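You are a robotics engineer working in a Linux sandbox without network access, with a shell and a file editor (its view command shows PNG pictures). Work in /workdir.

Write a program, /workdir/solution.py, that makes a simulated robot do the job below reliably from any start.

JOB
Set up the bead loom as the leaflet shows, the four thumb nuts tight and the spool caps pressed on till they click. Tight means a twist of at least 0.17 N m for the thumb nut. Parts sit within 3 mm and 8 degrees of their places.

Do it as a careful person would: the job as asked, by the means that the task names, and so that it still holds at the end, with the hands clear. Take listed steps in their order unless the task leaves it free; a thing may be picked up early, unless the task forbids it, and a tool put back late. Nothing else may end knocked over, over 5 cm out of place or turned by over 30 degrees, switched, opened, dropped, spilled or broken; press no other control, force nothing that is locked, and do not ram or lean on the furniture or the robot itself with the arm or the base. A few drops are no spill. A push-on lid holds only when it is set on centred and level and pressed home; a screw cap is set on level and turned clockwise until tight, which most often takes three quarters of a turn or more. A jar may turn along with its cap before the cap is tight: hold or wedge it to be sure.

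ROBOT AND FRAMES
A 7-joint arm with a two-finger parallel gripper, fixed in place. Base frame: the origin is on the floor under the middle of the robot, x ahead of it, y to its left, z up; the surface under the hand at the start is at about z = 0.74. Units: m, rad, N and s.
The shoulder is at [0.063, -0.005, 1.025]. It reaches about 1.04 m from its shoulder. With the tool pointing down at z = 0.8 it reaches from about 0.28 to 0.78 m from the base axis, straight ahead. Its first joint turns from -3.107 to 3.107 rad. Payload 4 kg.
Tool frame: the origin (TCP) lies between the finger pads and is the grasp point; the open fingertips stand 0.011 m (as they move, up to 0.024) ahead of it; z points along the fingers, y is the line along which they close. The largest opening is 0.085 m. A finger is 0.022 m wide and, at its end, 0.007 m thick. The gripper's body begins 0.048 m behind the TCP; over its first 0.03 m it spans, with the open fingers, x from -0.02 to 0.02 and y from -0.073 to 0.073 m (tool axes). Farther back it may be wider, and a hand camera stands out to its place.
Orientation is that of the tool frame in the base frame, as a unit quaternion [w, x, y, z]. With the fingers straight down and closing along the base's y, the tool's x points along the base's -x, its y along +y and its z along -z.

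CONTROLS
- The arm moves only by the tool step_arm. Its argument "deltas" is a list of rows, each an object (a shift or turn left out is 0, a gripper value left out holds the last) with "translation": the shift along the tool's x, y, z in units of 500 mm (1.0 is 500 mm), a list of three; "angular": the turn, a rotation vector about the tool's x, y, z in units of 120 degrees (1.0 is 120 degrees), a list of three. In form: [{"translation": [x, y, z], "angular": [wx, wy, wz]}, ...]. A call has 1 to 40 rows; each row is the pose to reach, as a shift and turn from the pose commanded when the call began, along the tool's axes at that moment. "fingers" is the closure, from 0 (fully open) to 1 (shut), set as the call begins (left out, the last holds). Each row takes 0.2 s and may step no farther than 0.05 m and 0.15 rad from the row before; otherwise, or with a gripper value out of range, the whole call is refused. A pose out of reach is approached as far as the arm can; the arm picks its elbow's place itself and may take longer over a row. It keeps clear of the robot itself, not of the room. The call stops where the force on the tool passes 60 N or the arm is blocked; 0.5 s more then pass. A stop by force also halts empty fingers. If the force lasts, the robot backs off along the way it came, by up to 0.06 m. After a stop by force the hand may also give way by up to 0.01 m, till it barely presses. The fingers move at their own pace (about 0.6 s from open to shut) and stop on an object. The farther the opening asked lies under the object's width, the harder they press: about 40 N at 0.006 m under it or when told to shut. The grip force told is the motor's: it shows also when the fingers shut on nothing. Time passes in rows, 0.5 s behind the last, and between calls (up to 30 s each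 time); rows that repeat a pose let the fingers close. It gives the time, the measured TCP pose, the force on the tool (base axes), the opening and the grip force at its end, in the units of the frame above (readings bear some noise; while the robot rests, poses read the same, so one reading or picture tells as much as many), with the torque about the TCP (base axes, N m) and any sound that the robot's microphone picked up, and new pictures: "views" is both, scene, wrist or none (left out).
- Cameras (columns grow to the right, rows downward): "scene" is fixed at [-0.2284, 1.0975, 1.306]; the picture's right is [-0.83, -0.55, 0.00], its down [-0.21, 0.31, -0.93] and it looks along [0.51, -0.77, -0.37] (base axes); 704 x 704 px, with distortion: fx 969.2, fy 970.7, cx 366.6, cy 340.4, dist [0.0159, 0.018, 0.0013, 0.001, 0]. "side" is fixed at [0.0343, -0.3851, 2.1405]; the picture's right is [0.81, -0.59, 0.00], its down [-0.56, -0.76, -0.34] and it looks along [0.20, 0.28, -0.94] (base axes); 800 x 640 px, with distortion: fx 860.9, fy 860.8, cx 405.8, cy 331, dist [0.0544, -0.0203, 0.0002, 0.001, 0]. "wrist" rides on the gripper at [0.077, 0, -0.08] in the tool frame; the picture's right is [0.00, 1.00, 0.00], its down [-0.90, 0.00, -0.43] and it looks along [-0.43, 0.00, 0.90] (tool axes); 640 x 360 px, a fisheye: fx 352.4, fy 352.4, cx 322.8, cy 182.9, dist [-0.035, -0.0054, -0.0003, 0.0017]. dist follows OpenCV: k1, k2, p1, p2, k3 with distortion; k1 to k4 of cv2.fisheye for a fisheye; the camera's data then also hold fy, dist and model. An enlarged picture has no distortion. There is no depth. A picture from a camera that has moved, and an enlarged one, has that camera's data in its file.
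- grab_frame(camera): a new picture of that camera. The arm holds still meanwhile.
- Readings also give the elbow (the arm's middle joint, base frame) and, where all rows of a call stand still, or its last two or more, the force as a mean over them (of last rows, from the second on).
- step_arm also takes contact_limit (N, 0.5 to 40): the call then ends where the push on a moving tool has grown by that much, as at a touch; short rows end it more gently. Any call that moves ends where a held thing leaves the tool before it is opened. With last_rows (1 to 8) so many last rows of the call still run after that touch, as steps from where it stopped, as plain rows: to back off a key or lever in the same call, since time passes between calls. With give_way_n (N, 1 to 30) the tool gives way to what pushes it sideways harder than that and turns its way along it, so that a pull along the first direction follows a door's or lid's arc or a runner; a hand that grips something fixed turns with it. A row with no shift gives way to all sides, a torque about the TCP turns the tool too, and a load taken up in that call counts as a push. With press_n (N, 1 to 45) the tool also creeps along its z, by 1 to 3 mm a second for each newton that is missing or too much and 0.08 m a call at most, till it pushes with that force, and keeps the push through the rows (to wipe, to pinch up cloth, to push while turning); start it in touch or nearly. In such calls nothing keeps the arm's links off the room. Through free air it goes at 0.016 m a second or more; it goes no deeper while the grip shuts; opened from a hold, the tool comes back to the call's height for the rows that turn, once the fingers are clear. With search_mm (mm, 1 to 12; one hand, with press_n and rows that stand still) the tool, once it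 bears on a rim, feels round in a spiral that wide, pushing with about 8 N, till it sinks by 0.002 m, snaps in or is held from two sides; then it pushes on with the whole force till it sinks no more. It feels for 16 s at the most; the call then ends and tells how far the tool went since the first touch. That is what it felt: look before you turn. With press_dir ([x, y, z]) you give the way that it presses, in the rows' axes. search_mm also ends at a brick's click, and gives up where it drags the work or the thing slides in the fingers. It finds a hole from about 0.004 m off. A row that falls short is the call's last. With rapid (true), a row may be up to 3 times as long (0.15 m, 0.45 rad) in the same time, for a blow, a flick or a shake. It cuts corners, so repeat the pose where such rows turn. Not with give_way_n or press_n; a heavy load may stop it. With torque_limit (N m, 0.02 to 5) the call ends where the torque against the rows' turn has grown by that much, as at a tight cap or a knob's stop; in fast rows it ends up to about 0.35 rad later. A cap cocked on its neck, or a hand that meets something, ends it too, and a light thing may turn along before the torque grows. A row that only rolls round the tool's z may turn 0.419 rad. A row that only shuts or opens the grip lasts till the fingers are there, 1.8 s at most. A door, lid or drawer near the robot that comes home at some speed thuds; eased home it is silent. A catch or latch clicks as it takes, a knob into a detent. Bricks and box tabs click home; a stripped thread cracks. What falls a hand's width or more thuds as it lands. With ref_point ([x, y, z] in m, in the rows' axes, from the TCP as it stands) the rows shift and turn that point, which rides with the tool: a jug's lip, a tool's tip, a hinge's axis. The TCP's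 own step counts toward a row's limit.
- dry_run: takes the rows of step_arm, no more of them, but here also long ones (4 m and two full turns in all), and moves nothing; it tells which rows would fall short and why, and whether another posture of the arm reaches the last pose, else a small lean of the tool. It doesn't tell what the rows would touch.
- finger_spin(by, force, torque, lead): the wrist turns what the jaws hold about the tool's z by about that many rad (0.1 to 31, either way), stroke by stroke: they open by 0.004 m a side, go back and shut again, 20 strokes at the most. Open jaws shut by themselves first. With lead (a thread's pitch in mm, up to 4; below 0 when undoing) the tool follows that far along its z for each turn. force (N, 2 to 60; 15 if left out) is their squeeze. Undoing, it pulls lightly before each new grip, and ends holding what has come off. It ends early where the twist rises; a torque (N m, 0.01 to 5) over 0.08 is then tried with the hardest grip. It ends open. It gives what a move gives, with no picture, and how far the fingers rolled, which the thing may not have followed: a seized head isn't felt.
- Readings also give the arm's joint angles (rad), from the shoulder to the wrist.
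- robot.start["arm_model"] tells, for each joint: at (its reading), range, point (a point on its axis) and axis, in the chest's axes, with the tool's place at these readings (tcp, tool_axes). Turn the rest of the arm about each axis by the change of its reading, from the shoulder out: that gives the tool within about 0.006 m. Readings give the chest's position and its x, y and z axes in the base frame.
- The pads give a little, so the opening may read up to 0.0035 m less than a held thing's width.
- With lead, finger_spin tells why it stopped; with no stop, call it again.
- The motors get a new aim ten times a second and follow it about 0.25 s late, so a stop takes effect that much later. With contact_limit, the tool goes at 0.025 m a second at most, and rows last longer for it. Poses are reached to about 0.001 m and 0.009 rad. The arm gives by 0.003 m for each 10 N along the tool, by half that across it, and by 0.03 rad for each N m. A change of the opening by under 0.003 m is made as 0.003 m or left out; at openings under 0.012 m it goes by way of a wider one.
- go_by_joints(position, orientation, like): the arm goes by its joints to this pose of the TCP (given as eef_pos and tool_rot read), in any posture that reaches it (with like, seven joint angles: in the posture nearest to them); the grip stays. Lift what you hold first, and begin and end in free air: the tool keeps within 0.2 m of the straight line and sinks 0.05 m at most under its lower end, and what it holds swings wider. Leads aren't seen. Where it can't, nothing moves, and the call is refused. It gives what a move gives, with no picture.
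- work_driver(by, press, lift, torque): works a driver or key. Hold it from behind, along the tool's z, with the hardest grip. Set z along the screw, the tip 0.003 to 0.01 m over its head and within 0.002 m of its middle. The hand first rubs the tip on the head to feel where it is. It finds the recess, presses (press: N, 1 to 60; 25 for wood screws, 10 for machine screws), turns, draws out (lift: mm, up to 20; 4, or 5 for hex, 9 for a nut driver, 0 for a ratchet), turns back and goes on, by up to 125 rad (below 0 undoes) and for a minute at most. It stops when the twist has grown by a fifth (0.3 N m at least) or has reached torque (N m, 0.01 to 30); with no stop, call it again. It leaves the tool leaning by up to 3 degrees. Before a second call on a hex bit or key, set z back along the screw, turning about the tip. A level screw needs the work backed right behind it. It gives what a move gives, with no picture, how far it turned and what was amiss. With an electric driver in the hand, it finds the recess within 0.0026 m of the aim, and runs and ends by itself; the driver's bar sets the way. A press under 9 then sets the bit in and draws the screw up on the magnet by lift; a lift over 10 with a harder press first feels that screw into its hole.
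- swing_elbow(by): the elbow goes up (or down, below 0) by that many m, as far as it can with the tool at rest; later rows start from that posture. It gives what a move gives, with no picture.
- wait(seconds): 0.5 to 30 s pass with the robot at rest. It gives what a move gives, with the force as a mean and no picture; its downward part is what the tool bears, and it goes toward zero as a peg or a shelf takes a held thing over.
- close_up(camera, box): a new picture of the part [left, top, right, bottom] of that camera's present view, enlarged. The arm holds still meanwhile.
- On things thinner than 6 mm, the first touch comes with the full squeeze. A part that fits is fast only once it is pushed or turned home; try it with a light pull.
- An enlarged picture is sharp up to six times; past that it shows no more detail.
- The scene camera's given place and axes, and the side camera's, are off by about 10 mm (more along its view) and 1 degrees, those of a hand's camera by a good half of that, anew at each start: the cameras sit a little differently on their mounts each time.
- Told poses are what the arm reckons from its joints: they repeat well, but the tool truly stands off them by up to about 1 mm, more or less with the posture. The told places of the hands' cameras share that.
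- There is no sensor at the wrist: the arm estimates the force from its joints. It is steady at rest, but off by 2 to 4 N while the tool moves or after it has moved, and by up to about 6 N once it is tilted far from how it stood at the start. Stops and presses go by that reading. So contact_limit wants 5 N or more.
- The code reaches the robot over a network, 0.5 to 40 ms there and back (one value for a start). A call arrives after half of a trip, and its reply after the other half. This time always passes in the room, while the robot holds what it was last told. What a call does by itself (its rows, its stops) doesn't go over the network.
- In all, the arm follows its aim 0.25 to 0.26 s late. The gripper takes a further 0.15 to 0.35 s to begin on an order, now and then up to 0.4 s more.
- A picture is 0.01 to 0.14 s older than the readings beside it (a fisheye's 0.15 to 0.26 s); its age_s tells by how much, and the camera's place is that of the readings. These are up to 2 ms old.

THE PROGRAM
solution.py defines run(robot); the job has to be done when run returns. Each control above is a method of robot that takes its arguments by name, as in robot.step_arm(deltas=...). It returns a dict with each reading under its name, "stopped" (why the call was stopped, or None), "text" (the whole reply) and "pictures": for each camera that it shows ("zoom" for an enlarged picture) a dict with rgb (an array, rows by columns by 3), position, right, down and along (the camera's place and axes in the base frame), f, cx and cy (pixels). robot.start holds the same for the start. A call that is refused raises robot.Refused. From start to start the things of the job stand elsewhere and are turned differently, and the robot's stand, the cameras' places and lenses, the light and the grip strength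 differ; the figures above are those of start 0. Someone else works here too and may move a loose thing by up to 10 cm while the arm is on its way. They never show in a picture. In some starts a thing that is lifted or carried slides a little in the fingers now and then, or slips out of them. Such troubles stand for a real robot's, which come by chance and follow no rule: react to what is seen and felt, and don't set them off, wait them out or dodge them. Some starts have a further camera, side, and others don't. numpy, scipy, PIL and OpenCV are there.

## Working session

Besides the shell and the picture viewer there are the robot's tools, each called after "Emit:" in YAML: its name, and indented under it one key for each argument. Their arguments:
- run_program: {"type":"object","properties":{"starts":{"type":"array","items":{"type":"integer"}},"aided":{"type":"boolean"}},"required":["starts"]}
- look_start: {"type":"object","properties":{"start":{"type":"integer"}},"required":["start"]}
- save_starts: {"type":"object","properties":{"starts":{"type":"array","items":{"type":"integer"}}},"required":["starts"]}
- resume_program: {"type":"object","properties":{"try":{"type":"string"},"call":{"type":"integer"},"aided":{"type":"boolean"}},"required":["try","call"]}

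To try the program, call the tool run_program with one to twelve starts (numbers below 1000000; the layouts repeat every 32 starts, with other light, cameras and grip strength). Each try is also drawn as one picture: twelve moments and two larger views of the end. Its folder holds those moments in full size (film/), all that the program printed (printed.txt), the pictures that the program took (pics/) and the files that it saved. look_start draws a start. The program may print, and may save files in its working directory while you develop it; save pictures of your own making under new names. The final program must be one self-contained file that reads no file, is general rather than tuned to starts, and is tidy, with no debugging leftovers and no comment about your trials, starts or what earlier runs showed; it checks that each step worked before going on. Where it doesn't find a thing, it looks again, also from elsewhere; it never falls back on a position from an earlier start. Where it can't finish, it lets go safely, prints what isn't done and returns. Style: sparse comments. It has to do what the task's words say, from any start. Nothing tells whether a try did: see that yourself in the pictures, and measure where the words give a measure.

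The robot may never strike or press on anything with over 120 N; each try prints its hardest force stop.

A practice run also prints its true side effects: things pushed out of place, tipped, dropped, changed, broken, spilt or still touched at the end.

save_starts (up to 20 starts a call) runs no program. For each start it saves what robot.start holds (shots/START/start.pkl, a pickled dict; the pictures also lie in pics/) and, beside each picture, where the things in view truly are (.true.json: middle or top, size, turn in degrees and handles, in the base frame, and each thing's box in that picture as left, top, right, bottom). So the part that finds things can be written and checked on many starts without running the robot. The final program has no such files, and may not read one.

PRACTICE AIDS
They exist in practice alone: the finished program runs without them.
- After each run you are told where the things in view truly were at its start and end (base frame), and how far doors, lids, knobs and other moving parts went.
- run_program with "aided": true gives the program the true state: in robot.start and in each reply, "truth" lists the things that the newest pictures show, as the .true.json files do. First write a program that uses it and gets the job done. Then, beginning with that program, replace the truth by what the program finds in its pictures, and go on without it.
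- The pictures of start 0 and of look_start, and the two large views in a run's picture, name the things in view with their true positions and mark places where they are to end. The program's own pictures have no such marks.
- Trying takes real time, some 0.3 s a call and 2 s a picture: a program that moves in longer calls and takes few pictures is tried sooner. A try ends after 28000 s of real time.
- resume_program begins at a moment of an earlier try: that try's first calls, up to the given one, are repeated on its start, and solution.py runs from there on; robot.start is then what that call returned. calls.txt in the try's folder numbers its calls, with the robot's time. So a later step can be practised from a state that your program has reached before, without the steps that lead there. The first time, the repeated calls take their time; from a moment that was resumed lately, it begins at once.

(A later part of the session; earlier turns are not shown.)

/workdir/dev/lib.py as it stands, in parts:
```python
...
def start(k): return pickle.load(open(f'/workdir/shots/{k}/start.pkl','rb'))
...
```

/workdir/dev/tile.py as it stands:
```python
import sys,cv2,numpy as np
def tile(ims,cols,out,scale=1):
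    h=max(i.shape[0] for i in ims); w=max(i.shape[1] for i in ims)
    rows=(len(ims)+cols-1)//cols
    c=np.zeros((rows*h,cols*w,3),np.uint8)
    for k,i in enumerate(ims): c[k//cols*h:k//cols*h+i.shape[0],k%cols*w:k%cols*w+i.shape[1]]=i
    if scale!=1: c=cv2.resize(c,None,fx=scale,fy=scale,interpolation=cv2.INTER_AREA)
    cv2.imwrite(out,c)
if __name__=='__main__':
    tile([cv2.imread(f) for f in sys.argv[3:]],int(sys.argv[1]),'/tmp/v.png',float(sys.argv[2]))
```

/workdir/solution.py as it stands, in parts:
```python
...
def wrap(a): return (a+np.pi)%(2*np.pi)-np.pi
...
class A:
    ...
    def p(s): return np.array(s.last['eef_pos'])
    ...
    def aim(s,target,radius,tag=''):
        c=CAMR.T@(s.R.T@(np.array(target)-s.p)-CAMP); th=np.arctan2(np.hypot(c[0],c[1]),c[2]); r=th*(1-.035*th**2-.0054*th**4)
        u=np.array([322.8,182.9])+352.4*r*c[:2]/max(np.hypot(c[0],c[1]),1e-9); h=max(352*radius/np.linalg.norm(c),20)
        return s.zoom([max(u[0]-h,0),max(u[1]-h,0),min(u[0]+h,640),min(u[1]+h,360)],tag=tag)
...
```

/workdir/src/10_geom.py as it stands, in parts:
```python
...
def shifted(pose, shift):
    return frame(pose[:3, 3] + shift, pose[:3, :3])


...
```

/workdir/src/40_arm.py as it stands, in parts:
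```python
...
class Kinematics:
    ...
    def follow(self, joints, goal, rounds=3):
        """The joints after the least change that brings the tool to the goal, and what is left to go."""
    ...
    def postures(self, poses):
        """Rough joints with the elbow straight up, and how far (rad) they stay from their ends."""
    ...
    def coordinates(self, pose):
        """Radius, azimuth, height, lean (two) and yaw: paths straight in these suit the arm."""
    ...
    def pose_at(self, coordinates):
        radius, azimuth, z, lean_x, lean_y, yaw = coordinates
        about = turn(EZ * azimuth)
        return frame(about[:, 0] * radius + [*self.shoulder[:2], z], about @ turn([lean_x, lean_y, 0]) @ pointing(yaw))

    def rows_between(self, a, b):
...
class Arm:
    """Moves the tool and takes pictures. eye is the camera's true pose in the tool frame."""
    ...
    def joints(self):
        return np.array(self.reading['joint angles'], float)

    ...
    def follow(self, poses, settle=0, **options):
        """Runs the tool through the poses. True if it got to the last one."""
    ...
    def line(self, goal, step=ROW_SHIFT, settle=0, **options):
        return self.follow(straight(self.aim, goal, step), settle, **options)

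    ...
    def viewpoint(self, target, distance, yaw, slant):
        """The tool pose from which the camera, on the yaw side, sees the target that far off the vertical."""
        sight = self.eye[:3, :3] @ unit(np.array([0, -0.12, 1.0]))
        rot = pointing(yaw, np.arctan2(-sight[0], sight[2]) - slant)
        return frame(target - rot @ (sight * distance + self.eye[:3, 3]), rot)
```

```bash
cd /workdir && cat src/25_models.py src/30_view.py
```

```text
# The bed's frame: on the table under its middle, x along it, the wells at -y.
BED_TOP, SLOT_FLOOR, WELL_FLOOR, ROD_TOP, PIN_TOP = 23.0, 19.0, 19.0, 102.0, 64.5
RODS = [(x, y) for x in (-115, 115) for y in (-50, 50)]
PINS = [(-36, 42), (36, 42)]
WELLS = [(-36, -36), (36, -36)]
MAT_SIZE = (130.0, 95.0, 9.0)


def mirrored(half):
    return half + [(r, -z) for r, z in half[::-1]]


def bed_shape():
    shape = Shape(3.0)
    corners = [(-170, -75), (170, -75), (170, 75), (-170, 75)]
    for k, (x, y) in enumerate(corners):
        u, v = corners[(k + 1) % 4]
        shape.line((x, y, BED_TOP), (u, v, BED_TOP), EZ, unit(np.array([v - y, x - u, 0.0])))
    shape.block((-170, -75, 0), (170, 75, BED_TOP), 'wood')
    for x, y in RODS:
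        slot = [(np.sign(x) * u, np.sign(y) * v, BED_TOP)
                for u, v in ((98.3, 41.3), (151.6, 41.3), (151.6, 58.6), (98.3, 58.6))]
        for k in range(4):
            shape.line(slot[k], slot[(k + 1) % 4], EZ, EZ)
    for places, top in ((RODS, ROD_TOP), (PINS, PIN_TOP)):
        for at in places:
            shape.lathe([(2.92, BED_TOP), (2.92, top - 1.2), (2.0, top), (0, top)], ['any'] * 3, at, [0.5, 1])
    for at in WELLS:
        shape.ring(19.9, BED_TOP, at=at)
    return shape.done()


def cheek_shape():
    shape = Shape(1.6)
    shape.prism([(-26, -30), (26, -30), (26, 30), (16.6, 30), (16.6, 14), (7.4, 14), (7.4, 30), (-26, 30)], 8, 0.6)
    shape.block((-26, -8, -30), (7.4, 8, 30), 'walnut', [(0, 1)])
    shape.block((16.6, -8, -30), (26, 8, 30), 'walnut', [(0, -1)])
    shape.block((7.4, -8, -30), (16.6, 8, 14), 'walnut', [(0, -1), (0, 1)])
    shape.boxes.append(np.array([(-26, -8, -30), (26, 8, 14)]) * MM)
    shape.ring(3.65, 30, at=(-10, 0), weight=2.0)
    shape.ring(3.65, -30, (0, -1), (0, -1), at=(-10, 0))
    return shape.done()


def bridge_shape():
    shape = Shape(2.0)
    shape.prism([(-61, -6), (61, -6), (61, 6), (-61, 6)], 9, 0.3)
    shape.block((-61, -9, -6), (61, 9, 6), 'wood')
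    spring = shape.face_rows[-1]
    spring[(np.abs(spring[:, 0]) < 32 * MM) & (np.abs(spring[:, 1]) < 5 * MM), 7] = COLOURS.index('pale')
    shape.block((-31, -3, 6), (31, 3, 9.5), 'any')
    for x in (-50, 50):
        shape.ring(3.65, 6, at=(x, 0), weight=2.0)
        shape.ring(3.65, -6, (0, -1), (0, -1), at=(x, 0))
    return shape.done()


def roller_shape():
    shape = Shape(1.8)
    half = [(0, -60), (3, -60), (4, -59), (4, -40), (9, -40), (11, -38), (11, -31.9), (11, -30.1)]
    colours = ['pale', 'pale', 'pale', 'wood', 'wood', 'wood', 'any']
    weights = [0.5, 0, 0.5, 1, 0.2, 1, 1]
    shape.lathe(mirrored(half), colours + ['wood'] + colours[::-1], weights=weights + weights[::-1])
    return shape.done()


def nut_shape():
    shape = Shape(1.2)
    shape.lathe([(0, -7), (3.3, -7), (4.3, -8), (9, -8), (9, -2), (11.5, -2), (12.9, -1), (12.9, 7), (11.5, 8),
                 (4.3, 8), (3.3, 7), (0, 7)], ['any', 'any'] + ['brass'] * 7 + ['any', 'any'],
                weights=[1, 0.5, 1, 0.3, 0.3, 1, 1, 0.5, 0.5, 1])
    return shape.done()


def spool_shape(thread):
    shape = Shape(1.4)
    half = [(0, -15), (3.5, -15), (4.55, -16), (12.5, -16), (13, -15), (13, -13), (13.35, -12.9)]
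    colours = ['any', 'wood', 'wood', 'wood', 'wood', 'any']
    weights = [1, 0.5, 1, 0.2, 0, 1]
    shape.lathe(mirrored(half), colours + [thread] + colours[::-1], weights=weights + weights[::-1])
    return shape.done()


def cap_shape():
    shape = Shape(1.0)
    shape.lathe([(0, -6), (3, -6), (4.2, -7), (8, -7), (8, 4.3), (6, 7), (0, 7)], ['any'] + ['yellow'] * 5,
                weights=[1.5, 0.7, 1, 0.4, 1])
    return shape.done()


def tin_shape(beads):
    shape = Shape(1.6)
    shape.lathe([(0, -11), (18, -11), (19.1, -9.8), (19.1, 3.9), (19.1, 8.7), (19.1, 9.8), (18.05, 11), (16, 11),
                 (0, 11)], ['pale', 'pale', 'pale', beads, 'pale', 'pale', 'pale', beads],
                weights=[0.3, 0.5, 1, 1, 0.3, 1, 1.5])
    return shape.done()


def finger_tip(opening):
    """How far (m) the fingertips stand ahead of the TCP: the fingers swing on links as they close."""
    return np.sqrt(0.0575 ** 2 - (0.037 - (0.085 - opening) / 2) ** 2) - 0.033


def hand_shape(opening):
    shape = Shape(2.0)
    gap, tip = opening / 2 / MM, finger_tip(opening) / MM
    knuckle = 64 + 0.24 * gap
    for side in (-1, 1):
        for x, y0, y1, z0, z1 in ((11, gap, gap + 7, tip - 38, tip), (8, gap + 7, gap + 14, tip - 45, tip - 6),
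                                  (14, gap, gap + 19, tip - 52, tip - 37), (14, gap + 14, gap + 33, tip - 62, tip - 42),
                                  (19, 6, gap + 16, -84, tip - 42), (11, gap + 14, knuckle, -94, tip - 60)):
            low, high = sorted((side * y0, side * y1))
            shape.boxes.append(np.array([(-x, low, z0), (x, high, z1)]) * MM)
        inner, outer = side * gap, side * (gap + 7)
        shape.line((11, inner, tip), (11, outer, tip), EX, EZ)
        shape.line((11, inner, tip - 12), (11, inner, tip), EX, -side * EY)
        shape.line((11, outer, tip - 6), (11, outer, tip), EX, side * EY)
    shape.boxes += [np.array(box) * MM for box in (((-20, -42, -102), (20, 42, -48)),)]
    shape.add_face(np.zeros((1, 3)), EZ, 0, 'any')
    return shape.done()


# ---------------------------------------------------------------- pictures and fitting

def told_camera(picture):
    rot = np.array([picture['right'], picture['down'], picture['along']], float).T
    return frame(picture['position'], Rotation.from_matrix(rot).as_matrix())


class View:
    """An enlarged picture of the hand camera. The rig holds the camera's correction, shared by all views."""

    def __init__(self, picture, rig):
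        self.rig = rig
        self.told = told_camera(picture)
        self.f = picture['f']
        self.centre = np.array([picture['cx'], picture['cy']])
        self.rgb = picture['rgb']
        self.size = np.array(self.rgb.shape[1::-1])
        self.hand = None
        self.blurred = {}

    @property
    def pose(self):
        return self.told @ self.rig.fix

    def project(self, points):
        local = apply(inv(self.pose), points)
        return self.f * local[..., :2] / np.maximum(local[..., 2:], 1e-4) + self.centre + PIXEL_SHIFT

    def inside(self, pixels, margin=0):
        return ((pixels >= margin) & (pixels <= self.size - 1 - margin)).all(-1)

    def features(self, blur):
        if blur not in self.blurred:
            logs = cv2.GaussianBlur(np.log(self.rgb.astype(np.float32) + 20), (0, 0), blur)
            self.blurred[blur] = logs @ EDGE_CHANNELS
        return self.blurred[blur]

    def hidden(self, points, others):
        eye = self.pose[:3, 3]
        hidden = np.zeros(len(points), bool)
        if self.hand is not None:
            others = list(others) + [(self.hand, self.pose @ inv(self.rig.eye))]
        for shape, pose in others:
            back = inv(pose)
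            hidden |= shape.hides(apply(back, eye), apply(back, points), 0.8 * MM)
        return hidden


PIXEL_SHIFT = -0.5
EDGE_CHANNELS = np.array([[0.33, 0.9, -0.4], [0.34, -0.9, -0.4], [0.33, 0.0, 0.8]], np.float32)


def sample(image, pixels):
    pixels = np.asarray(pixels, np.float32)
    flat = pixels.reshape(-1, 2)
    width = 1024
    padded = np.zeros((-(-len(flat) // width) * width, 2), np.float32)
    padded[:len(flat)] = flat
    values = cv2.remap(image, padded.reshape(-1, width, 2), None, cv2.INTER_LINEAR, borderMode=cv2.BORDER_REPLICATE)
    return values.reshape(len(padded), -1)[:len(flat)].reshape(pixels.shape[:-1] + image.shape[2:])


def match_edges(view, shape, pose, reach, others=()):
    """For each edge sample in sight, how far off (m) the picture's nearest clear edge lies."""
    camera = view.pose
    local, tangents, weights, numbers = shape.outline(apply(inv(pose), camera[:3, 3]))
    points = apply(pose, local)
    pixels = view.project(points)
    keep = np.flatnonzero(view.inside(pixels, 4))
    keep = keep[~view.hidden(points[keep], others)]
    if len(keep) < 6:
        return None
    points, pixels = points[keep], pixels[keep]
    along = view.project(points + 1e-4 * tangents[keep] @ pose[:3, :3].T) - pixels
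    seen = apply(inv(camera), points)
    scale = view.f / seen[:, 2]
    weights = weights[keep] * np.minimum(1, 1.3 * norm(along) / (1e-4 * scale))
    along = unit(along)
    normals = along[:, ::-1] * [1, -1]
    reach_px = max(reach * np.median(scale), 1.2)
    pitch = max(0.7, reach_px / 5)
    least = 1.0 if view.f < 1500 else 1.5
    blur = min((b for b in (1.0, 1.5, 2.5, 4.0, 7.0) if b >= least), key=lambda b: abs(b - 0.8 * pitch))
    steps = np.arange(-11, 12) * pitch
    probe = pixels[:, None] + steps[None, :, None] * normals[:, None]
    image = view.features(blur)
    left, right = (sample(image, probe + s * 1.2 * blur * along[:, None]) for s in (-1, 1))
    values = left + right
    slope = norm(values[:, 2:] - values[:, :-2]) * blur / (4 * pitch)
    slope = np.maximum(slope - 0.3 * norm(left - right)[:, 1:-1], 0)
    middle = slope[:, 1:-1]
    peaks = (middle >= slope[:, :-2]) & (middle > slope[:, 2:])
    clear = middle ** 2 / (middle ** 2 + EDGE_FLOOR ** 2)
    merit = peaks * clear * middle ** 0.3 * np.exp(-0.5 * (steps[2:-2] / reach_px) ** 2)
    best, rows = merit.argmax(1), np.arange(len(keep))
    a, b, c = (slope[rows, best + k] for k in range(3))
    offsets = steps[best + 2] + pitch * np.clip(0.5 * (a - c) / np.minimum(a - 2 * b + c, -1e-9), -1, 1)
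    pull = np.c_[normals, -(normals * seen[:, :2]).sum(1) / seen[:, 2]]
    return dict(points=points, seen=seen, pull=pull, offsets=offsets / scale, weights=weights, numbers=numbers[keep],
                clear=(peaks * clear)[rows, best], pixel=1 / np.median(scale), pixels=pixels, normals=normals)


EDGE_FLOOR = 0.02


def pose_rows(match, view, pose):
    pull = match['pull'] @ view.pose[:3, :3].T
    return np.c_[pull, np.cross(match['points'] - pose[:3, 3], pull)]


def trust(match, reach):
    width = max(0.5 * reach, 0.6 * match['pixel'])
    fits = 1 / (1 + (match['offsets'] / width) ** 2) ** 2
    return match['weights'] * match['clear'] * fits / (3 * width) ** 2


def looseness(shift, rot, axes=np.eye(3)):
    """Weights of a prior, from its spreads along and about the given axes."""
    weights = np.zeros((6, 6))
    weights[:3, :3] = axes @ np.diag(1 / np.broadcast_to(shift, 3) ** 2) @ axes.T
    weights[3:, 3:] = axes @ np.diag(1 / np.broadcast_to(rot, 3) ** 2) @ axes.T
    return weights


def fit(shape, pose, views, reaches, prior, others=(), anchor=None):
    """Moves the pose till the shape's edges lie on those of the pictures."""
    anchor = pose if anchor is None else anchor
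    for reach in reaches:
        normal, pushed = prior.copy(), prior @ twist_between(pose, anchor)
        for view in views:
            match = match_edges(view, shape, pose, reach * MM, others)
            if match is not None:
                rows = pose_rows(match, view, pose)
                weighted = rows.T * trust(match, reach * MM)
                normal += weighted @ rows
                pushed += weighted @ match['offsets']
        pose = nudged(pose, np.linalg.solve(normal, pushed))
    return pose


def edge_support(shape, pose, views, others=(), within=0.35 * MM):
    """The share of the edges in sight that the pictures bear out, and their length."""
    found = total = 0.0
    for view in views:
        match = match_edges(view, shape, pose, 1.5 * within, others)
        if match is not None:
            width = max(within, 0.9 * match['pixel'])
            found += (match['weights'] * match['clear'] * np.exp(-0.5 * (match['offsets'] / width) ** 2)).sum()
            total += match['weights'].sum()
    return found / max(total, 1e-9), total * shape.step * MM
```

```bash
cd /workdir && cat src/40_arm.py; cat /tmp/t.py; cat dev/lib.py
```

```text
# ---------------------------------------------------------------- the arm

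ROW_SHIFT, ROW_TURN = 0.046, 0.14
FULL_OPENING = 0.085


def pointing(yaw, pitch=0.0):
    """The tool points down, its camera toward yaw; a positive pitch lifts the camera."""
    return turn(EZ * yaw) @ np.diag([1.0, -1.0, -1.0]) @ turn(EY * pitch)


class Kinematics:
    def __init__(self, start):
        model = start['arm_model']
        chest = frame(start['chest position'], np.array(start['chest axes'], float).T)
        self.zero = np.array(model['at'], float)
        self.limits = np.array(model['range'], float) + [0.03, -0.03]
        self.points = apply(chest, model['point'])
        self.axes = unit(np.array(model['axis'], float) @ chest[:3, :3].T)
        self.home = tool_pose(start)
        self.shoulder = np.r_[self.points[0, :2], self.points[1, 2]]
        self.upper, self.fore = norm(self.points[3] - self.points[1]), norm(self.points[5] - self.points[3])
        self.hand = norm(self.home[:3, 3] - self.points[5])

    def forward(self, joints):
        rot, shift, points, axes = np.eye(3), np.zeros(3), [], []
        for point, axis, change in zip(self.points, self.axes, joints - self.zero):
            points.append(rot @ point + shift)
            axes.append(rot @ axis)
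            rot = rot @ turn(axis * change)
            shift = points[-1] - rot @ point
        return frame(shift, rot) @ self.home, np.array(points), np.array(axes)

    def follow(self, joints, goal, rounds=3):
        """The joints after the least change that brings the tool to the goal, and what is left to go."""
        for _ in range(rounds):
            pose, points, axes = self.forward(joints)
            left = np.r_[goal[:3, 3] - pose[:3, 3], 0.3 * cv2.Rodrigues(goal[:3, :3] @ pose[:3, :3].T)[0][:, 0]]
            if norm(left) < 3e-4:
                break
            jacobian = np.c_[np.cross(axes, pose[:3, 3] - points), 0.3 * axes].T
            for _ in range(2):
                change = jacobian.T @ np.linalg.solve(jacobian @ jacobian.T + 1e-4 * np.eye(6), left)
                free = (joints + change > self.limits[:, 0]) & (joints + change < self.limits[:, 1])
                if free.all():
                    break
                jacobian = jacobian * free
            joints = np.clip(joints + change / max(1, np.abs(change).max() / 0.3), *self.limits.T)
        return joints, norm(left)

    def trace(self, joints, poses):
        """The joints at the end of a path, or None where the arm can't follow it."""
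        for pose in poses:
            joints, left = self.follow(joints, pose, 6)
            if left > 2e-3:
                return None
        return joints

    def postures(self, poses):
        """Rough joints with the elbow straight up, and how far (rad) they stay from their ends."""
        x, z = poses[..., :3, 0], poses[..., :3, 2]
        wrist = poses[..., :3, 3] - self.hand * z - self.shoulder
        azimuth, level = np.arctan2(wrist[..., 1], wrist[..., 0]), norm(wrist[..., :2])
        cosine = (norm(wrist) ** 2 - self.upper ** 2 - self.fore ** 2) / (2 * self.upper * self.fore)
        bend = np.arccos(np.clip(cosine, -1, 1))
        rise = np.arctan2(wrist[..., 2], level) - np.arctan2(self.upper * np.sin(bend), self.fore + self.upper * np.cos(bend))
        out = np.stack([np.cos(azimuth), np.sin(azimuth), 0 * azimuth], -1)
        fore = out * np.cos(rise)[..., None] + EZ * np.sin(rise)[..., None]
        left = np.cross(EZ, out)
        under = np.cross(left, fore)
        roll = np.arctan2((z * left).sum(-1), (z * under).sum(-1))
        flex = np.arccos(np.clip((z * fore).sum(-1), -1, 1))
        flipped = np.abs(roll) > 2.0
        roll, flex = np.where(flipped, wrap(roll + np.pi), roll), np.where(flipped, -flex, flex)
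        hinge = left * np.cos(roll)[..., None] - under * np.sin(roll)[..., None]
        spin = np.arctan2((x * hinge).sum(-1), (x * np.cross(z, hinge)).sum(-1))
        joints = np.stack([azimuth, np.pi / 2 - rise - bend, 0 * bend, bend, roll, flex, spin], -1)
        room = np.minimum(joints - self.limits[:, 0], self.limits[:, 1] - joints)
        room[..., 3] = np.minimum(room[..., 3], 0.6 * (bend - 0.3))
        room[..., 6] += 0.08
        return joints, np.minimum(room.min(-1), 5 * (level - 0.2))

    def coordinates(self, pose):
        """Radius, azimuth, height, lean (two) and yaw: paths straight in these suit the arm."""
        off = pose[:2, 3] - self.shoulder[:2]
        azimuth = np.arctan2(off[1], off[0])
        rot = turn(-EZ * azimuth) @ pose[:3, :3]
        lean = swing(-EZ, rot[:, 2])
        x = lean.T @ rot[:, 0]
        return np.array([norm(off), azimuth, pose[2, 3], *turn_of(lean)[:2], np.arctan2(x[1], x[0])])

    def pose_at(self, coordinates):
        radius, azimuth, z, lean_x, lean_y, yaw = coordinates
        about = turn(EZ * azimuth)
        return frame(about[:, 0] * radius + [*self.shoulder[:2], z], about @ turn([lean_x, lean_y, 0]) @ pointing(yaw))

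    def rows_between(self, a, b):
        sweep = np.abs(b - a)
        turning = abs(b[1] + b[5] - a[1] - a[5])
        count = max(1, int(max(norm([sweep[0], sweep[2], sweep[1] * min(a[0], b[0])]) / ROW_SHIFT, turning / ROW_TURN)))
        while True:
            poses = [self.pose_at(a + (b - a) * k / count) for k in range(count + 1)]
            steps = np.array([twist_between(u, v) for u, v in zip(poses, poses[1:])])
            excess = max(norm(steps[:, :3]).max() / ROW_SHIFT, norm(steps[:, 3:]).max() / ROW_TURN)
            if excess <= 1:
                return poses[1:]
            count = int(np.ceil(count * excess))


def tool_pose(reading):
    w, x, y, z = reading['tool_rot']
    return frame(reading['eef_pos'], Rotation.from_quat([x, y, z, w]).as_matrix())


def straight(start, goal, step=ROW_SHIFT):
    twist = twist_between(start, goal)
    count = max(1, int(np.ceil(max(norm(twist[:3]) / step, norm(twist[3:]) / ROW_TURN))))
    return [nudged(start, twist * k / count) for k in range(1, count + 1)]


class Arm:
    """Moves the tool and takes pictures. eye is the camera's true pose in the tool frame."""

    def __init__(self, robot):
        self.robot = robot
        self.reading = robot.start
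        self.kinematics = Kinematics(robot.start)
        self.aim = self.tool
        self.lens = robot.start['pictures']['wrist']
        self.mounts = [inv(self.tool) @ told_camera(self.lens)]
        self.fix = np.eye(4)
        self.still = True

    @property
    def tool(self):
        return tool_pose(self.reading)

    @property
    def joints(self):
        return np.array(self.reading['joint angles'], float)

    @property
    def opening(self):
        return self.reading['opening']

    @property
    def force(self):
        return np.array(self.reading['contact_force'], float)

    @property
    def eye(self):
        mean = np.mean(self.mounts, 0)
        u, _, v = np.linalg.svd(mean[:3, :3])
        return frame(mean[:3, 3], u @ v) @ self.fix

    def call(self, name, **arguments):
        self.reading = getattr(self.robot, name)(**arguments)
        self.aim, self.still = self.tool, False
        return self.reading

    def follow(self, poses, settle=0, **options):
        """Runs the tool through the poses. True if it got to the last one."""
        poses = list(poses) + [poses[-1]] * settle
        while poses:
            back = inv(self.aim)
            steps = [back @ pose for pose in poses[:40]]
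            count = next((k for k, s in enumerate(steps) if np.trace(s[:3, :3]) < -0.7 or norm(s[:3, 3]) > 0.48), len(steps))
            deltas = [dict(translation=(s[:3, 3] / 0.5).tolist(), angular=(turn_of(s[:3, :3]) / (120 * DEG)).tolist())
                      for s in steps[:count]]
            reply = self.call('step_arm', deltas=deltas, **options)
            left = twist_between(self.tool, poses[count - 1])
            if reply['stopped'] or norm(left[:3]) > 5 * MM or norm(left[3:]) > 0.035 or 'out of reach' in reply['text']:
                return False
            self.aim, poses = poses[count - 1], poses[count:]
        self.still = settle > 1
        return True

    def line(self, goal, step=ROW_SHIFT, settle=0, **options):
        return self.follow(straight(self.aim, goal, step), settle, **options)

    def rest(self):
        if not self.still:
            self.follow([self.aim], 2)

    def place_exactly(self, goal, within=0.3 * MM):
        for _ in range(3):
            self.rest()
            left = twist_between(self.tool, goal)
            if norm(left[:3]) < within and norm(left[3:]) < 0.007:
                return
            self.aim = self.tool
            self.line(goal, 0.02, settle=2)

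    def set_opening(self, opening):
        self.follow([self.aim], 2, fingers=float(np.clip(1 - opening / FULL_OPENING, 0, 1)))

    def pixels_of(self, points, tool=None):
        """Where points fall in the hand camera's fisheye picture."""
        local = apply(inv((self.tool if tool is None else tool) @ self.eye), points)
        theta = np.arctan2(norm(local[..., :2]), local[..., 2])
        bent = theta * (1 + sum(k * theta ** (2 * n + 2) for n, k in enumerate(self.lens['dist'][:4])))
        return unit(local[..., :2]) * (self.lens['f'] * bent)[..., None] + [self.lens['cx'], self.lens['cy']]

    def look(self, points):
        """An enlarged picture that holds the points, as far as they are in view."""
        self.rest()
        size = np.array(self.lens['rgb'].shape[1::-1])
        pixels = np.clip(self.pixels_of(points), 0, size)
        half = np.minimum(np.maximum(np.ptp(pixels, axis=0) / 2, 45), size / 2)
        middle = np.clip((pixels.min(0) + pixels.max(0)) / 2, half, size - half)
        box = np.clip(np.r_[middle - half, middle + half], 0, np.tile(size, 2))
        picture = self.robot.close_up(camera='wrist', box=box.round().tolist())['pictures']['zoom']
        view = View(picture, self)
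        view.hand = hand_shape(self.opening)
        if len(self.mounts) < 16:
            self.mounts.append(inv(self.tool) @ view.told)
        return view

    def viewpoint(self, target, distance, yaw, slant):
        """The tool pose from which the camera, on the yaw side, sees the target that far off the vertical."""
        sight = self.eye[:3, :3] @ unit(np.array([0, -0.12, 1.0]))
        rot = pointing(yaw, np.arctan2(-sight[0], sight[2]) - slant)
        return frame(target - rot @ (sight * distance + self.eye[:3, 3]), rot)
exec(open('/workdir/dev/lib.py').read())
import time
K=Kinematics(start(4)); print(K.shoulder,K.upper,K.fore,K.hand)
rng=np.random.default_rng(0); n=0;t=time.time()
for i in range(400):
    T=frame([rng.uniform(.3,.8),rng.uniform(-.5,.5),rng.uniform(.76,1.1)],turn(np.r_[rng.normal(size=2)*.5,0])@pointing(rng.uniform(-3.14,3.14)))
    q,room=K.postures(T)
    if room>0.05:
        P=K.forward(q)[0]; e=twist_between(P,T); q2,l=K.follow(q,T,10); n+=1
        if n<5 or l>1e-3 or norm(e[3:])>.1: print(q.round(2),room.round(2),e.round(3),l)
print(n,time.time()-t)
import sys,glob,pickle,os
sys.path.insert(0,'/workdir/dev')
exec(compile(''.join(open(f).read() for f in sorted(glob.glob('/workdir/src/*.py'))),'src','exec'))
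from tile import tile
def start(k): return pickle.load(open(f'/workdir/shots/{k}/start.pkl','rb'))
def draw(view,shape,pose,im=None,col=(0,255,0),others=(),reach=.5):
    im=view.rgb[...,::-1].copy() if im is None else im
    m=match_edges(view,shape,pose,reach*MM,others)
    if m is None: return im
    for p,n,c,o in zip(m['pixels'],m['normals'],m['clear'],m['offsets']):
        t=n[::-1]*[1,-1]*1.5
        good=c>.5 and abs(o)<max(.35*MM,m['pixel'])
        cv2.line(im,tuple(((p-t)*16).astype(int).tolist()),tuple(((p+t)*16).astype(int).tolist()),col if good else (0,0,255),1,cv2.LINE_AA,4)
    return im
```

```bash
cd /workdir && python3 -c "
exec(open('dev/lib.py').read())
s=start(4)
import pprint
pprint.pprint(s['arm_model']); print(s['joint angles'], s['eef_pos'], s['tool_rot'])
print(s['text'][:3000])
"; cat dev/pm.py; cat dev/base1.py
```

```text
{'at': [0.88261, 0.2419, -0.07121, 1.56172, 0.01745, 1.33884, 2.18585],
 'axis': [[0.0, 0.0, 1.0],
          [-0.7723, 0.6352, 0.0],
          [-0.1521, -0.185, -0.9709],
          [-0.8143, 0.5803, 0.017],
          [-0.5616, -0.7948, 0.2301],
          [-0.8167, 0.5771, 0.0],
          [0.0001, 0.0001, 1.0]],
 'point': [[0.06, 0.0, -0.1284],
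           [0.0641, -0.0034, 0.0],
           [0.1011, 0.0314, 0.2043],
           [0.1279, 0.0741, 0.4086],
           [0.2397, 0.2434, 0.3608],
           [0.2991, 0.3277, 0.3364],
           [0.2989, 0.3278, 0.169]],
 'range': [[-3.05433, 3.05433],
           [-2.19911, 2.19911],
           [-3.05433, 3.05433],
           [0.03491, 2.53073],
           [-3.05433, 3.05433],
           [-2.04204, 2.04204],
           [-3.05433, 3.05433]],
 'slides': [False, False, False, False, False, False, False],
 'tcp': [0.2989, 0.3278, 0.0269],
 'tool_axes': [[-1.0, 0.0, 0.0001],
               [0.0, 1.0, -0.0001],
               [-0.0001, -0.0001, -1.0]]}
[0.883, 0.243, -0.072, 1.562, 0.017, 1.339, 2.185] [0.2989, 0.3279, 1.0517] [0.0, 0.0, 1.0, 0.0]
t: 0.0
eef_pos: [0.2989, 0.3279, 1.0517]
tool_rot: [0.0, 0.0, 1.0, 0.0]
contact_force: [0.0, 0.0, 0.0]
wrist_torque: [0.0, 0.0, 0.0]
opening: 0.0851
finger_force: 0.0
joint angles: [0.883, 0.243, -0.072, 1.562, 0.017, 1.339, 2.185]
elbow: [0.1279, 0.0739, 1.4329]
chest position: [0.0001, 0.0, 1.0247]
chest axes: [[1.0, 0.0, 0.0], [0.0, 1.0, 0.0], [0.0, 0.0, 1.0]]
"parametric models for measuring"
import sys; sys.path.insert(0,'/workdir/dev')
for f in ('10_geom','20_shape','30_view'): exec(open(f'/workdir/src/{f}.py').read())
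import pickle
from tile import tile
class Rig: 
    def __init__(s): s.fix=np.eye(4)
def draw(view,shape,pose,im=None,col=(0,255,0),others=(),reach=.5):
    im=view.rgb[...,::-1].copy() if im is None else im
    m=match_edges(view,shape,pose,reach*MM,others)
    if m is None: return im
    for p,n,c,o in zip(m['pixels'],m['normals'],m['clear'],m['offsets']):
        t=n[::-1]*[1,-1]*2
        good=c>.5 and abs(o)<max(.35*MM,m['pixel'])
        cv2.line(im,tuple(((p-t)*16).astype(int).tolist()),tuple(((p+t)*16).astype(int).tolist()),col if good else (0,0,255),1,cv2.LINE_AA,4)
    return im
def bed(d):
    s=Shape(3); s.step=3
    L,W,H=d['L'],d['W'],d['H']
    s.prism([(-L,0),(L,0),(L,H),(-L,H)],W,d['rnd']); s.block((-L,-W,0),(L,W,H),'wood')
    for sx in (-1,1):
        for sy in (-1,1):
            x0,x1,y0,y1=sx*d['sx0'],sx*d['sx1'],sy*d['sy0'],sy*d['sy1']
            c=[(x0,y0,H),(x1,y0,H),(x1,y1,H),(x0,y1,H)]
            for k in range(4): s.line(c[k],c[(k+1)%4],EZ,EZ)
            s.lathe([(d['rr'],H),(d['rr'],d['thr']),(d['rr'],d['top']-d['ch']),(d['rt'],d['top']),(0,d['top'])],['any']*4,(sx*d['rx'],sy*d['ry']),[1,1,1])
        s.ring(d['wr'],H,at=(sx*d['wx'],d['wy']))
        s.lathe([(d['pr'],H),(d['pr'],d['ptop']-1),(d['pt'],d['ptop']),(0,d['ptop'])],['any']*3,(sx*d['px'],d['py']),[1,1])
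    return s.done()
def dimrows(make,d,keys,view,pose,m):
    eye=apply(inv(pose),view.pose[:3,3]); s=make(d); P=np.full((len(s.edge),3),np.nan); p,_,_,n=s.outline(eye); P[n]=p
    return P
def measure(make,d,keys,pose,views,reaches,freecam=False,percam=0,prior=None,verbose=True):
    d=dict(d); rig=views[0].rig; nk=len(keys); nv=len(views); anchor=pose
    for v in views:
        if not hasattr(v,'told0'): v.told0=v.told.copy()
    for reach in reaches:
        s=make(d); alts=[]
        for k in keys:
            a=make({**d,k:d[k]+1e-4}); 
            if a.edge.shape!=s.edge.shape: a=make({**d,k:d[k]-1e-4}); alts.append((a,-1e-4))
            else: alts.append((a,1e-4))
        n=12+nk+6*nv; N=np.zeros((n,n)); b=np.zeros(n)
        N[:6,:6]=looseness(.02,.2) if prior is None else prior; b[:6]=N[:6,:6]@twist_between(pose,anchor)
        N[6:12,6:12]=looseness(.01,.02) if freecam else np.eye(6)*1e16
        N[12:12+nk,12:12+nk]=np.eye(nk)*1
        res=[]
        for i,v in enumerate(views):
            o=12+nk+6*i; W=looseness(percam*MM,percam*2e-3) if percam else np.eye(6)*1e16
            N[o:o+6,o:o+6]+=W; e=inv(v.told0)@v.told; b[o:o+6]-=W@np.r_[e[:3,3],turn_of(e[:3,:3])]
            m=match_edges(v,s,pose,reach*MM)
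            if m is None: continue
            J=np.zeros((len(m['points']),n)); J[:,:6]=pose_rows(m,v,pose)
            J[:,6:12]=J[:,o:o+6]=-np.c_[m['pull'],np.cross(m['seen'],m['pull'])]
            eye=apply(inv(pose),v.pose[:3,3])
            for j,(a,h) in enumerate(alts):
                if a.edge.shape!=s.edge.shape: continue
                P=np.full((len(s.edge),3),np.nan); p,_,_,nn=a.outline(eye); P[nn]=apply(pose,p)
                J[:,12+j]=np.nan_to_num(((P[m['numbers']]-m['points'])*J[:,:3]).sum(1)/h)
            w=trust(m,reach*MM); N+=(J.T*w)@J; b+=(J.T*w)@m['offsets']; res.append(np.abs(m['offsets'][m['clear']>.5]))
        x=np.linalg.solve(N,b); pose=nudged(pose,x[:6]); rig.fix=rig.fix@frame(x[6:9],turn(x[9:12]))
        for j,k in enumerate(keys): d[k]+=x[12+j]
        for i,v in enumerate(views):
            o=12+nk+6*i; v.told=v.told@frame(x[o:o+3],turn(x[o+3:o+6]))
    if verbose: print('med res %.3f mm'%(np.median(np.concatenate(res))*1e3),'pos',(pose[:3,3]*1e3).round(2),'rot',(turn_of(pose[:3,:3])/DEG).round(2),{k:round(float(d[k]),2) for k in keys})
    return d,pose
def cheek(d):
    s=Shape(1.5); L,W,H=d['L'],d['W'],d['H']; n0,n1,nz=d['n0'],d['n1'],H-d['nd']
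    s.prism([(-L,-H),(L,-H),(L,H),(n1,H),(n1,nz),(n0,nz),(n0,H),(-L,H)],W,d['rnd'])
    s.block((-L,-W,-H),(L,W,nz),'walnut'); s.block((-L,-W,nz-1),(n0,W,H),'walnut'); s.block((n1,-W,nz-1),(L,W,H),'walnut')
    s.ring(d['hr'],H,at=(d['hx'],0)); return s.done()
def bridge(d):
    s=Shape(1.5); L,W,H=d['L'],d['W'],d['H']
    s.prism([(-L,-8),(L,-8),(L,H-8),(-L,H-8)],W,d['rnd']); s.block((-L,-W,-8),(L,W,H-8),'wood')
    for x in (-1,1): s.ring(d['hr'],H-8,at=(x*d['hx'],0))
    return s.done()
def roller(d):
    s=Shape(1.5); r,b,a,L,c=d['r'],d['b'],d['a'],d['L'],d['c']
    h=[(0,-L),(a-1,-L),(a,1-L),(a,-b),(r-c,-b),(r,c-b),(r,-d['g1']),(r,-d['g0'])]
    s.lathe(h+[(x,-z) for x,z in h[::-1]],['any']*15); return s.done()
def tin(d):
    s=Shape(1.2); H=d['H']
    s.lathe([(0,-H),(d['rb'],-H),(d['rb'],d['z0']),(d['r'],d['z0']),(d['r'],d['z0']+d['z1']),(d['r'],d['z2']),(d['r'],H-d['c']),(d['rt'],H),(d['ri'],H),(0,H)],['any']*9); return s.done()
def spool(d):
    s=Shape(1.2); H=d['H']; r=d['r']
    h=[(0,-H),(d['h0'],-H+d['hd']),(d['h1'],-H),(d['rt'],-H),(r,d['c']-H),(r,-d['t'])]
    s.lathe(h+[(x,-z) for x,z in h[::-1]],['any']*11); return s.done()
def nut(d):
    s=Shape(1.0); H=d['H']; r=d['r']
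    s.lathe([(0,-H),(d['h0'],-H+1),(d['h1'],-H),(d['rb'],-H),(d['rb'],d['z0']),(d['r0'],d['z0']),(r,d['z1']),(r,H-d['c']),(d['rt'],H),(d['h1'],H),(d['h0'],H-d['hd']),(0,H-1)],['any']*11); return s.done()
def cap(d):
    s=Shape(.8); H=d['H']; r=d['r']
    s.lathe([(0,-H+1),(d['h0'],-H+d['hd']),(d['h1'],-H),(r,-H),(r,H-d['c']),(d['rt'],H),(0,H)],['any']*6); return s.done()
import numpy as np, time, pickle
from scipy.spatial.transform import Rotation as Rot
def q2R(q): return Rot.from_quat([q[1],q[2],q[3],q[0]]).as_matrix()
def R2q(R):
    q=Rot.from_matrix(R).as_quat(); return [float(q[3]),float(q[0]),float(q[1]),float(q[2])]
def rv(v): return Rot.from_rotvec(v).as_matrix()
def logR(R): return Rot.from_matrix(R).as_rotvec()
DOWN=np.diag([-1.,1,-1])
def down(yaw,pitch=0): return rv([0,0,yaw])@DOWN@rv([0,pitch,0])
def wrap(a): return (a+np.pi)%(2*np.pi)-np.pi
def coords(p,R):
    az=np.arctan2(p[1],p[0]-.06); L=rv([0,0,-az])@R
    z=-L[:,2]; ax=np.cross([0,0,1],z); n=np.linalg.norm(ax)
    t=ax/max(n,1e-9)*np.arctan2(n,z[2]); x=(rv(-t)@L)[:,0]
    return np.array([np.hypot(p[0]-.06,p[1]),az,p[2],t[0],t[1],np.arctan2(x[1],x[0])])
def pose(c):
    return np.array([.06+c[0]*np.cos(c[1]),c[0]*np.sin(c[1]),c[2]]), rv([0,0,c[1]])@rv([c[3],c[4],0])@down(c[5]+np.pi)
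CAMP=np.array([.077,0,-.08]); CAMR=np.array([[0,1,0],[-.9030,0,-.4297],[-.4297,0,.9030]]).T
class A:
    def __init__(s,robot):
        s.r=robot; s.last=robot.start; s.cp=s.p; s.cR=s.R; s.shots=[]; s.quiet=False
    def upd(s,r):
        if 'eef_pos' in r: s.last=r
        return r
    @property
    def p(s): return np.array(s.last['eef_pos'])
    @property
    def R(s): return q2R(s.last['tool_rot'])
    def rep(s,tag):
        r=s.last
        if not s.quiet: print(tag,'err',np.round((s.p-s.cp)*1e3,2),np.round(logR(s.cR.T@s.R)*1e3,0),'F',r['contact_force'],'open',r['opening'],r['finger_force'],r['stopped'],'t',r['t'],'q',r['joint angles'])
    def path(s,poses,**kw):
        for k in range(0,len(poses),40):
            ch=poses[k:k+40]
            rows=[dict(translation=(s.cR.T@(p-s.cp)/.5).tolist(),angular=(logR(s.cR.T@R)/np.radians(120)).tolist()) for p,R in ch]
            r=s.upd(s.r.step_arm(deltas=rows,**kw)); s.cp,s.cR=ch[-1]
            s.rep('path%d'%len(ch))
            if r['stopped']: s.cp,s.cR=s.p,s.R; print(r['text']); break
        return r
    def go(s,p,R,hold=0,**kw):
        a=coords(s.cp,s.cR); b=coords(np.array(p,float),R)
        j=s.last['joint angles'][6]; a[5]=j+wrap(a[5]-j)
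        n=1
        while True:
            ps=[pose(a+(b-a)*k/n) for k in range(n+1)]
            if all(np.linalg.norm(u[0]-v[0])<.048 and np.linalg.norm(logR(u[1].T@v[1]))<.145 for u,v in zip(ps,ps[1:])): break
            n+=1
        ps=ps[1:]+[ps[-1]]*hold
        for k in range(0,len(ps),18): r=s.path(ps[k:k+18],**kw)
        return r
    def wait(s,t):
        s.upd(s.r.wait(seconds=t)); s.rep('wait')
    def view(s,target,dist,yaw,tilt,px=(320,130),**kw):
        "camera dist from target, the ray through px leaning by tilt from the vertical"
        d=np.array([(px[0]-322.8)/352,np.tan((px[1]-182.9)/352),1]); d=CAMR@d/np.linalg.norm(d)
        R=down(yaw,np.arctan2(-d[0],d[2])-tilt)
        p=np.array(target)-R@d*dist-R@CAMP
        return s.go(p,R,**kw)
    def aim(s,target,radius,tag=''):
        c=CAMR.T@(s.R.T@(np.array(target)-s.p)-CAMP); th=np.arctan2(np.hypot(c[0],c[1]),c[2]); r=th*(1-.035*th**2-.0054*th**4)
        u=np.array([322.8,182.9])+352.4*r*c[:2]/max(np.hypot(c[0],c[1]),1e-9); h=max(352*radius/np.linalg.norm(c),20)
        return s.zoom([max(u[0]-h,0),max(u[1]-h,0),min(u[0]+h,640),min(u[1]+h,360)],tag=tag)
    def zoom(s,box,cam='wrist',tag=''):
        r=s.r.close_up(camera=cam,box=[float(b) for b in box]); p=r['pictures']['zoom']
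        s.shots.append(dict(tag=tag,pic=p,cam=cam,opening=s.last['opening'],eef=s.p,rot=s.R,q=s.last['joint angles'])); return p
    def frame(s,cam='wrist',tag=''):
        r=s.r.grab_frame(camera=cam); p=r['pictures'][cam]
        s.shots.append(dict(tag=tag,pic=p,cam=cam,opening=s.last['opening'],eef=s.p,rot=s.R,q=s.last['joint angles'])); return p
    def save(s): pickle.dump(s.shots,open('shots.pkl','wb'))
```

View /workdir/start0/pics/000_side.png

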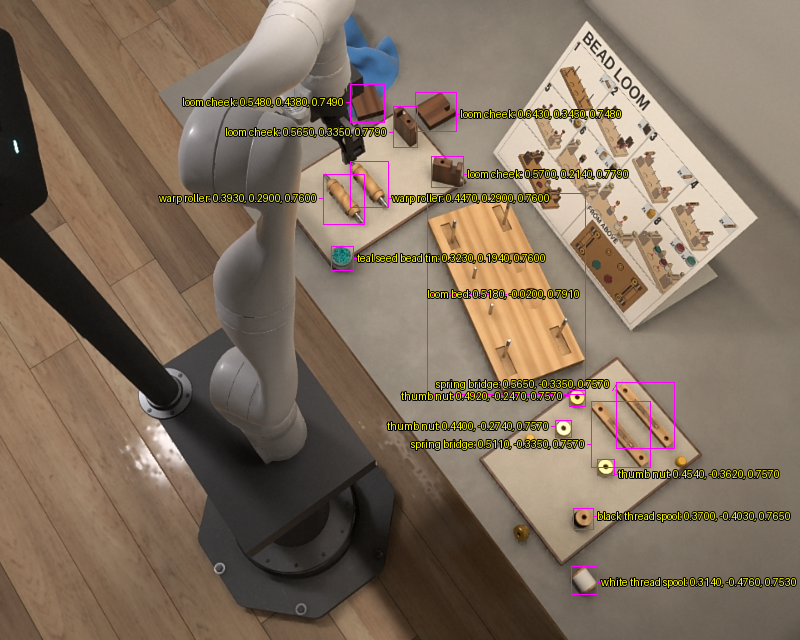

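View /workdir/start0/pics/000_scene.png

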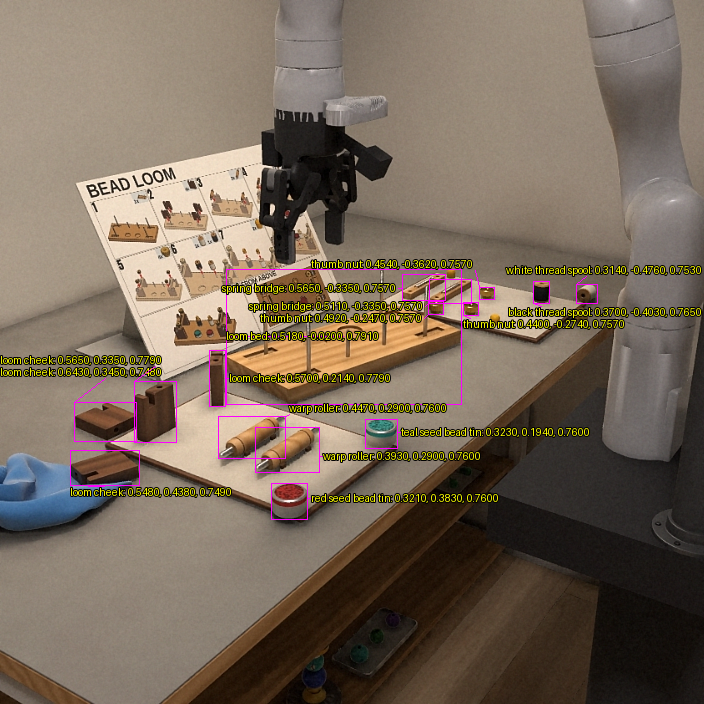

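```bash
cd /workdir && sed -i 's/0 \* bend, bend, roll, flex, spin\]/0 * bend, bend, -roll, flex, spin]/' src/40_arm.py && python3 /tmp/t.py
```

```text
[0.0601 0.     1.0247] 0.42075010398097357 0.3143807245999665 0.3094002100839622
[-0.48  0.86  0.    1.52 -0.32  0.57 -2.96] 0.14 [-0.001 -0.001 -0.     0.     0.     0.   ] 2.0725679517224528e-06
[0.73 0.86 0.   1.09 0.68 1.45 2.25] 0.47 [ 0.001 -0.001  0.    -0.     0.    -0.   ] 2.8276792500597602e-06
[-0.74  0.86  0.    2.02 -1.06  0.86  2.62] 0.48 [-0.001 -0.001 -0.     0.     0.     0.   ] 3.7652156359765337e-06
[0.04 0.41 0.   1.29 0.49 1.25 0.79] 0.59 [-0.    -0.001  0.     0.     0.     0.   ] 1.7963332767698603e-06
259 0.2928030490875244
```

```bash
cd /workdir && cat > build.sh <<'EOF'
#!/bin/bash
# build.sh [extra dev files...] -> solution.py
cd /workdir
cat src/*.py "$@" > solution.py
python3 -c "import ast;ast.parse(open('solution.py').read())" && wc -l solution.py
EOF
chmod +x build.sh
python3 - <<'EOF'
s=open('/workdir/src/40_arm.py').read()
s=s.replace('''    def rest(self):
''','''    def arc(self, goal):
        """Rows to the goal that go round the robot's base and keep the last joint within its range."""
        ends = [self.kinematics.coordinates(pose) for pose in (self.aim, goal)]
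        for end, spin in zip(ends, (self.joints[6], self.kinematics.postures(goal)[0][6])):
            end[5] = spin + wrap(end[5] - spin)
        return self.kinematics.rows_between(*ends)

    def rest(self):
''')
open('/workdir/src/40_arm.py','w').write(s)
EOF
cat > dev/x_survey.py <<'EOF'


def run(robot):
    import pickle, time
    arm = Arm(robot); K = arm.kinematics; shots = []; t0=time.time()
    def snap(box, tag):
        r = robot.close_up(camera='wrist', box=box); p = r['pictures']['zoom']
        ok, png = cv2.imencode('.png', p['rgb'])
        shots.append(dict(tag=tag, pic={k: v for k, v in p.items() if k != 'rgb'}, png=png, tool=arm.tool, opening=arm.opening, q=arm.joints, truth=r.get('truth')))
    up = shifted(arm.aim, EZ * (1.10 - arm.aim[2, 3])); arm.line(up)
    for yaw, azs in ((np.pi/2, np.linspace(62, -40, 6)), (-np.pi/2, np.linspace(-62, 40, 6))):
        for az in azs:
            ok = arm.follow(arm.arc(K.pose_at([0.52, az * DEG, 1.10, 0, 0, yaw])), 2)
            if not ok: print('short', az, arm.reading['text'][:300])
            for box in ([70, 0, 330, 260], [316, 0, 576, 260]): snap(box, 'survey')
    print('survey done', arm.reading['t'], arm.joints, round(time.time()-t0))
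    bed = [t for t in robot.start['truth'] if 'bed' in t['name']][0] if isinstance(robot.start['truth'], list) else None
    c = np.array(bed['middle']); c[2] = 0.77; az = np.arctan2(c[1], c[0] - .06)
    for yaw, slant, d in ((-2.7, 35, .36), (-1.5, 5, .36), (-1.5, 38, .36), (0.0, 0, .36), (1.5, 38, .36), (2.7, 5, .36)):
        T = arm.viewpoint(c, d, az + yaw, slant * DEG)
        if T[0,3] > .62 and T[2,3] < 1.06: T = shifted(T, EZ * (1.06 - T[2, 3]))
        q, room = K.postures(T)
        if room < .05: print('skip', yaw, slant, room); continue
        if not arm.follow(arm.arc(T), 3): print('short', yaw, arm.reading['text'][:300])
        for box in ([90, 0, 340, 250], [306, 0, 556, 250]): snap(box, 'bed')
    print('done', arm.reading['t'], arm.joints, round(time.time()-t0))
    st = {k: v for k, v in robot.start.items() if k != 'pictures'}
    pickle.dump(dict(shots=shots, start=st), open('survey.pkl', 'wb'))
EOF
python3 -c "
import json
print(json.dumps(json.load(open('shots/4/pics/000_side.true.json')))[:900])"; ls shots/4 shots/4/pics; df -h /workdir | tail -1
```

```text
{"time_s": 0.0, "things": [{"name": "loom bed", "centre": [0.64, 0.08, 0.791], "size": [0.34, 0.15, 0.102], "yaw": -90.0, "tilt": 0, "foot_top_z": [0.74, 0.842], "box": [298, 296, 537, 430]}, {"name": "loom cheek", "centre": [0.568, 0.482, 0.779], "size": [0.052, 0.016, 0.06], "yaw": 175.0, "tilt": 0, "foot_top_z": [0.749, 0.809], "box": [122, 340, 159, 391]}, {"name": "loom cheek", "centre": [0.758, 0.246, 0.77], "size": [0.052, 0.016, 0.06], "yaw": 37.0, "tilt": 0, "foot_top_z": [0.74, 0.8], "box": [312, 255, 339, 303]}, {"name": "loom cheek", "centre": [0.653, 0.487, 0.779], "size": [0.052, 0.016, 0.06], "yaw": 7.0, "tilt": 0, "foot_top_z": [0.749, 0.809], "box": [141, 290, 169, 339]}, {"name":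 "loom cheek", "centre": [0.842, 0.353, 0.77], "size": [0.052, 0.016, 0.06], "yaw": -160.0, "tilt": 0, "foot_top_z": [0.74, 0.8], "box": [261, 203, 280, 252]}, {"name": "warp roller", "centre": 
shots/4:
pics
start.pkl

shots/4/pics:
000_scene.json
000_scene.png
000_scene.true.json
000_side.json
000_side.png
000_side.true.json
000_wrist.json
000_wrist.png
000_wrist.true.json
/dev/vda        252G  1.8G   80G   3% /
```

```bash
cd /workdir && python3 - <<'EOF'
s=open('dev/x_survey.py').read()
s=s.replace('''    bed = [t for t in robot.start['truth'] if 'bed' in t['name']][0] if isinstance(robot.start['truth'], list) else None
    c = np.array(bed['middle'])''','''    tr = robot.start['truth']; tr = tr['things'] if isinstance(tr, dict) else tr
    bed = [t for t in tr if 'bed' in t['name']][0]
    c = np.array(bed['centre'])''')
open('dev/x_survey.py','w').write(s)
EOF
./build.sh dev/x_survey.py
```

```text
744 solution.py
```

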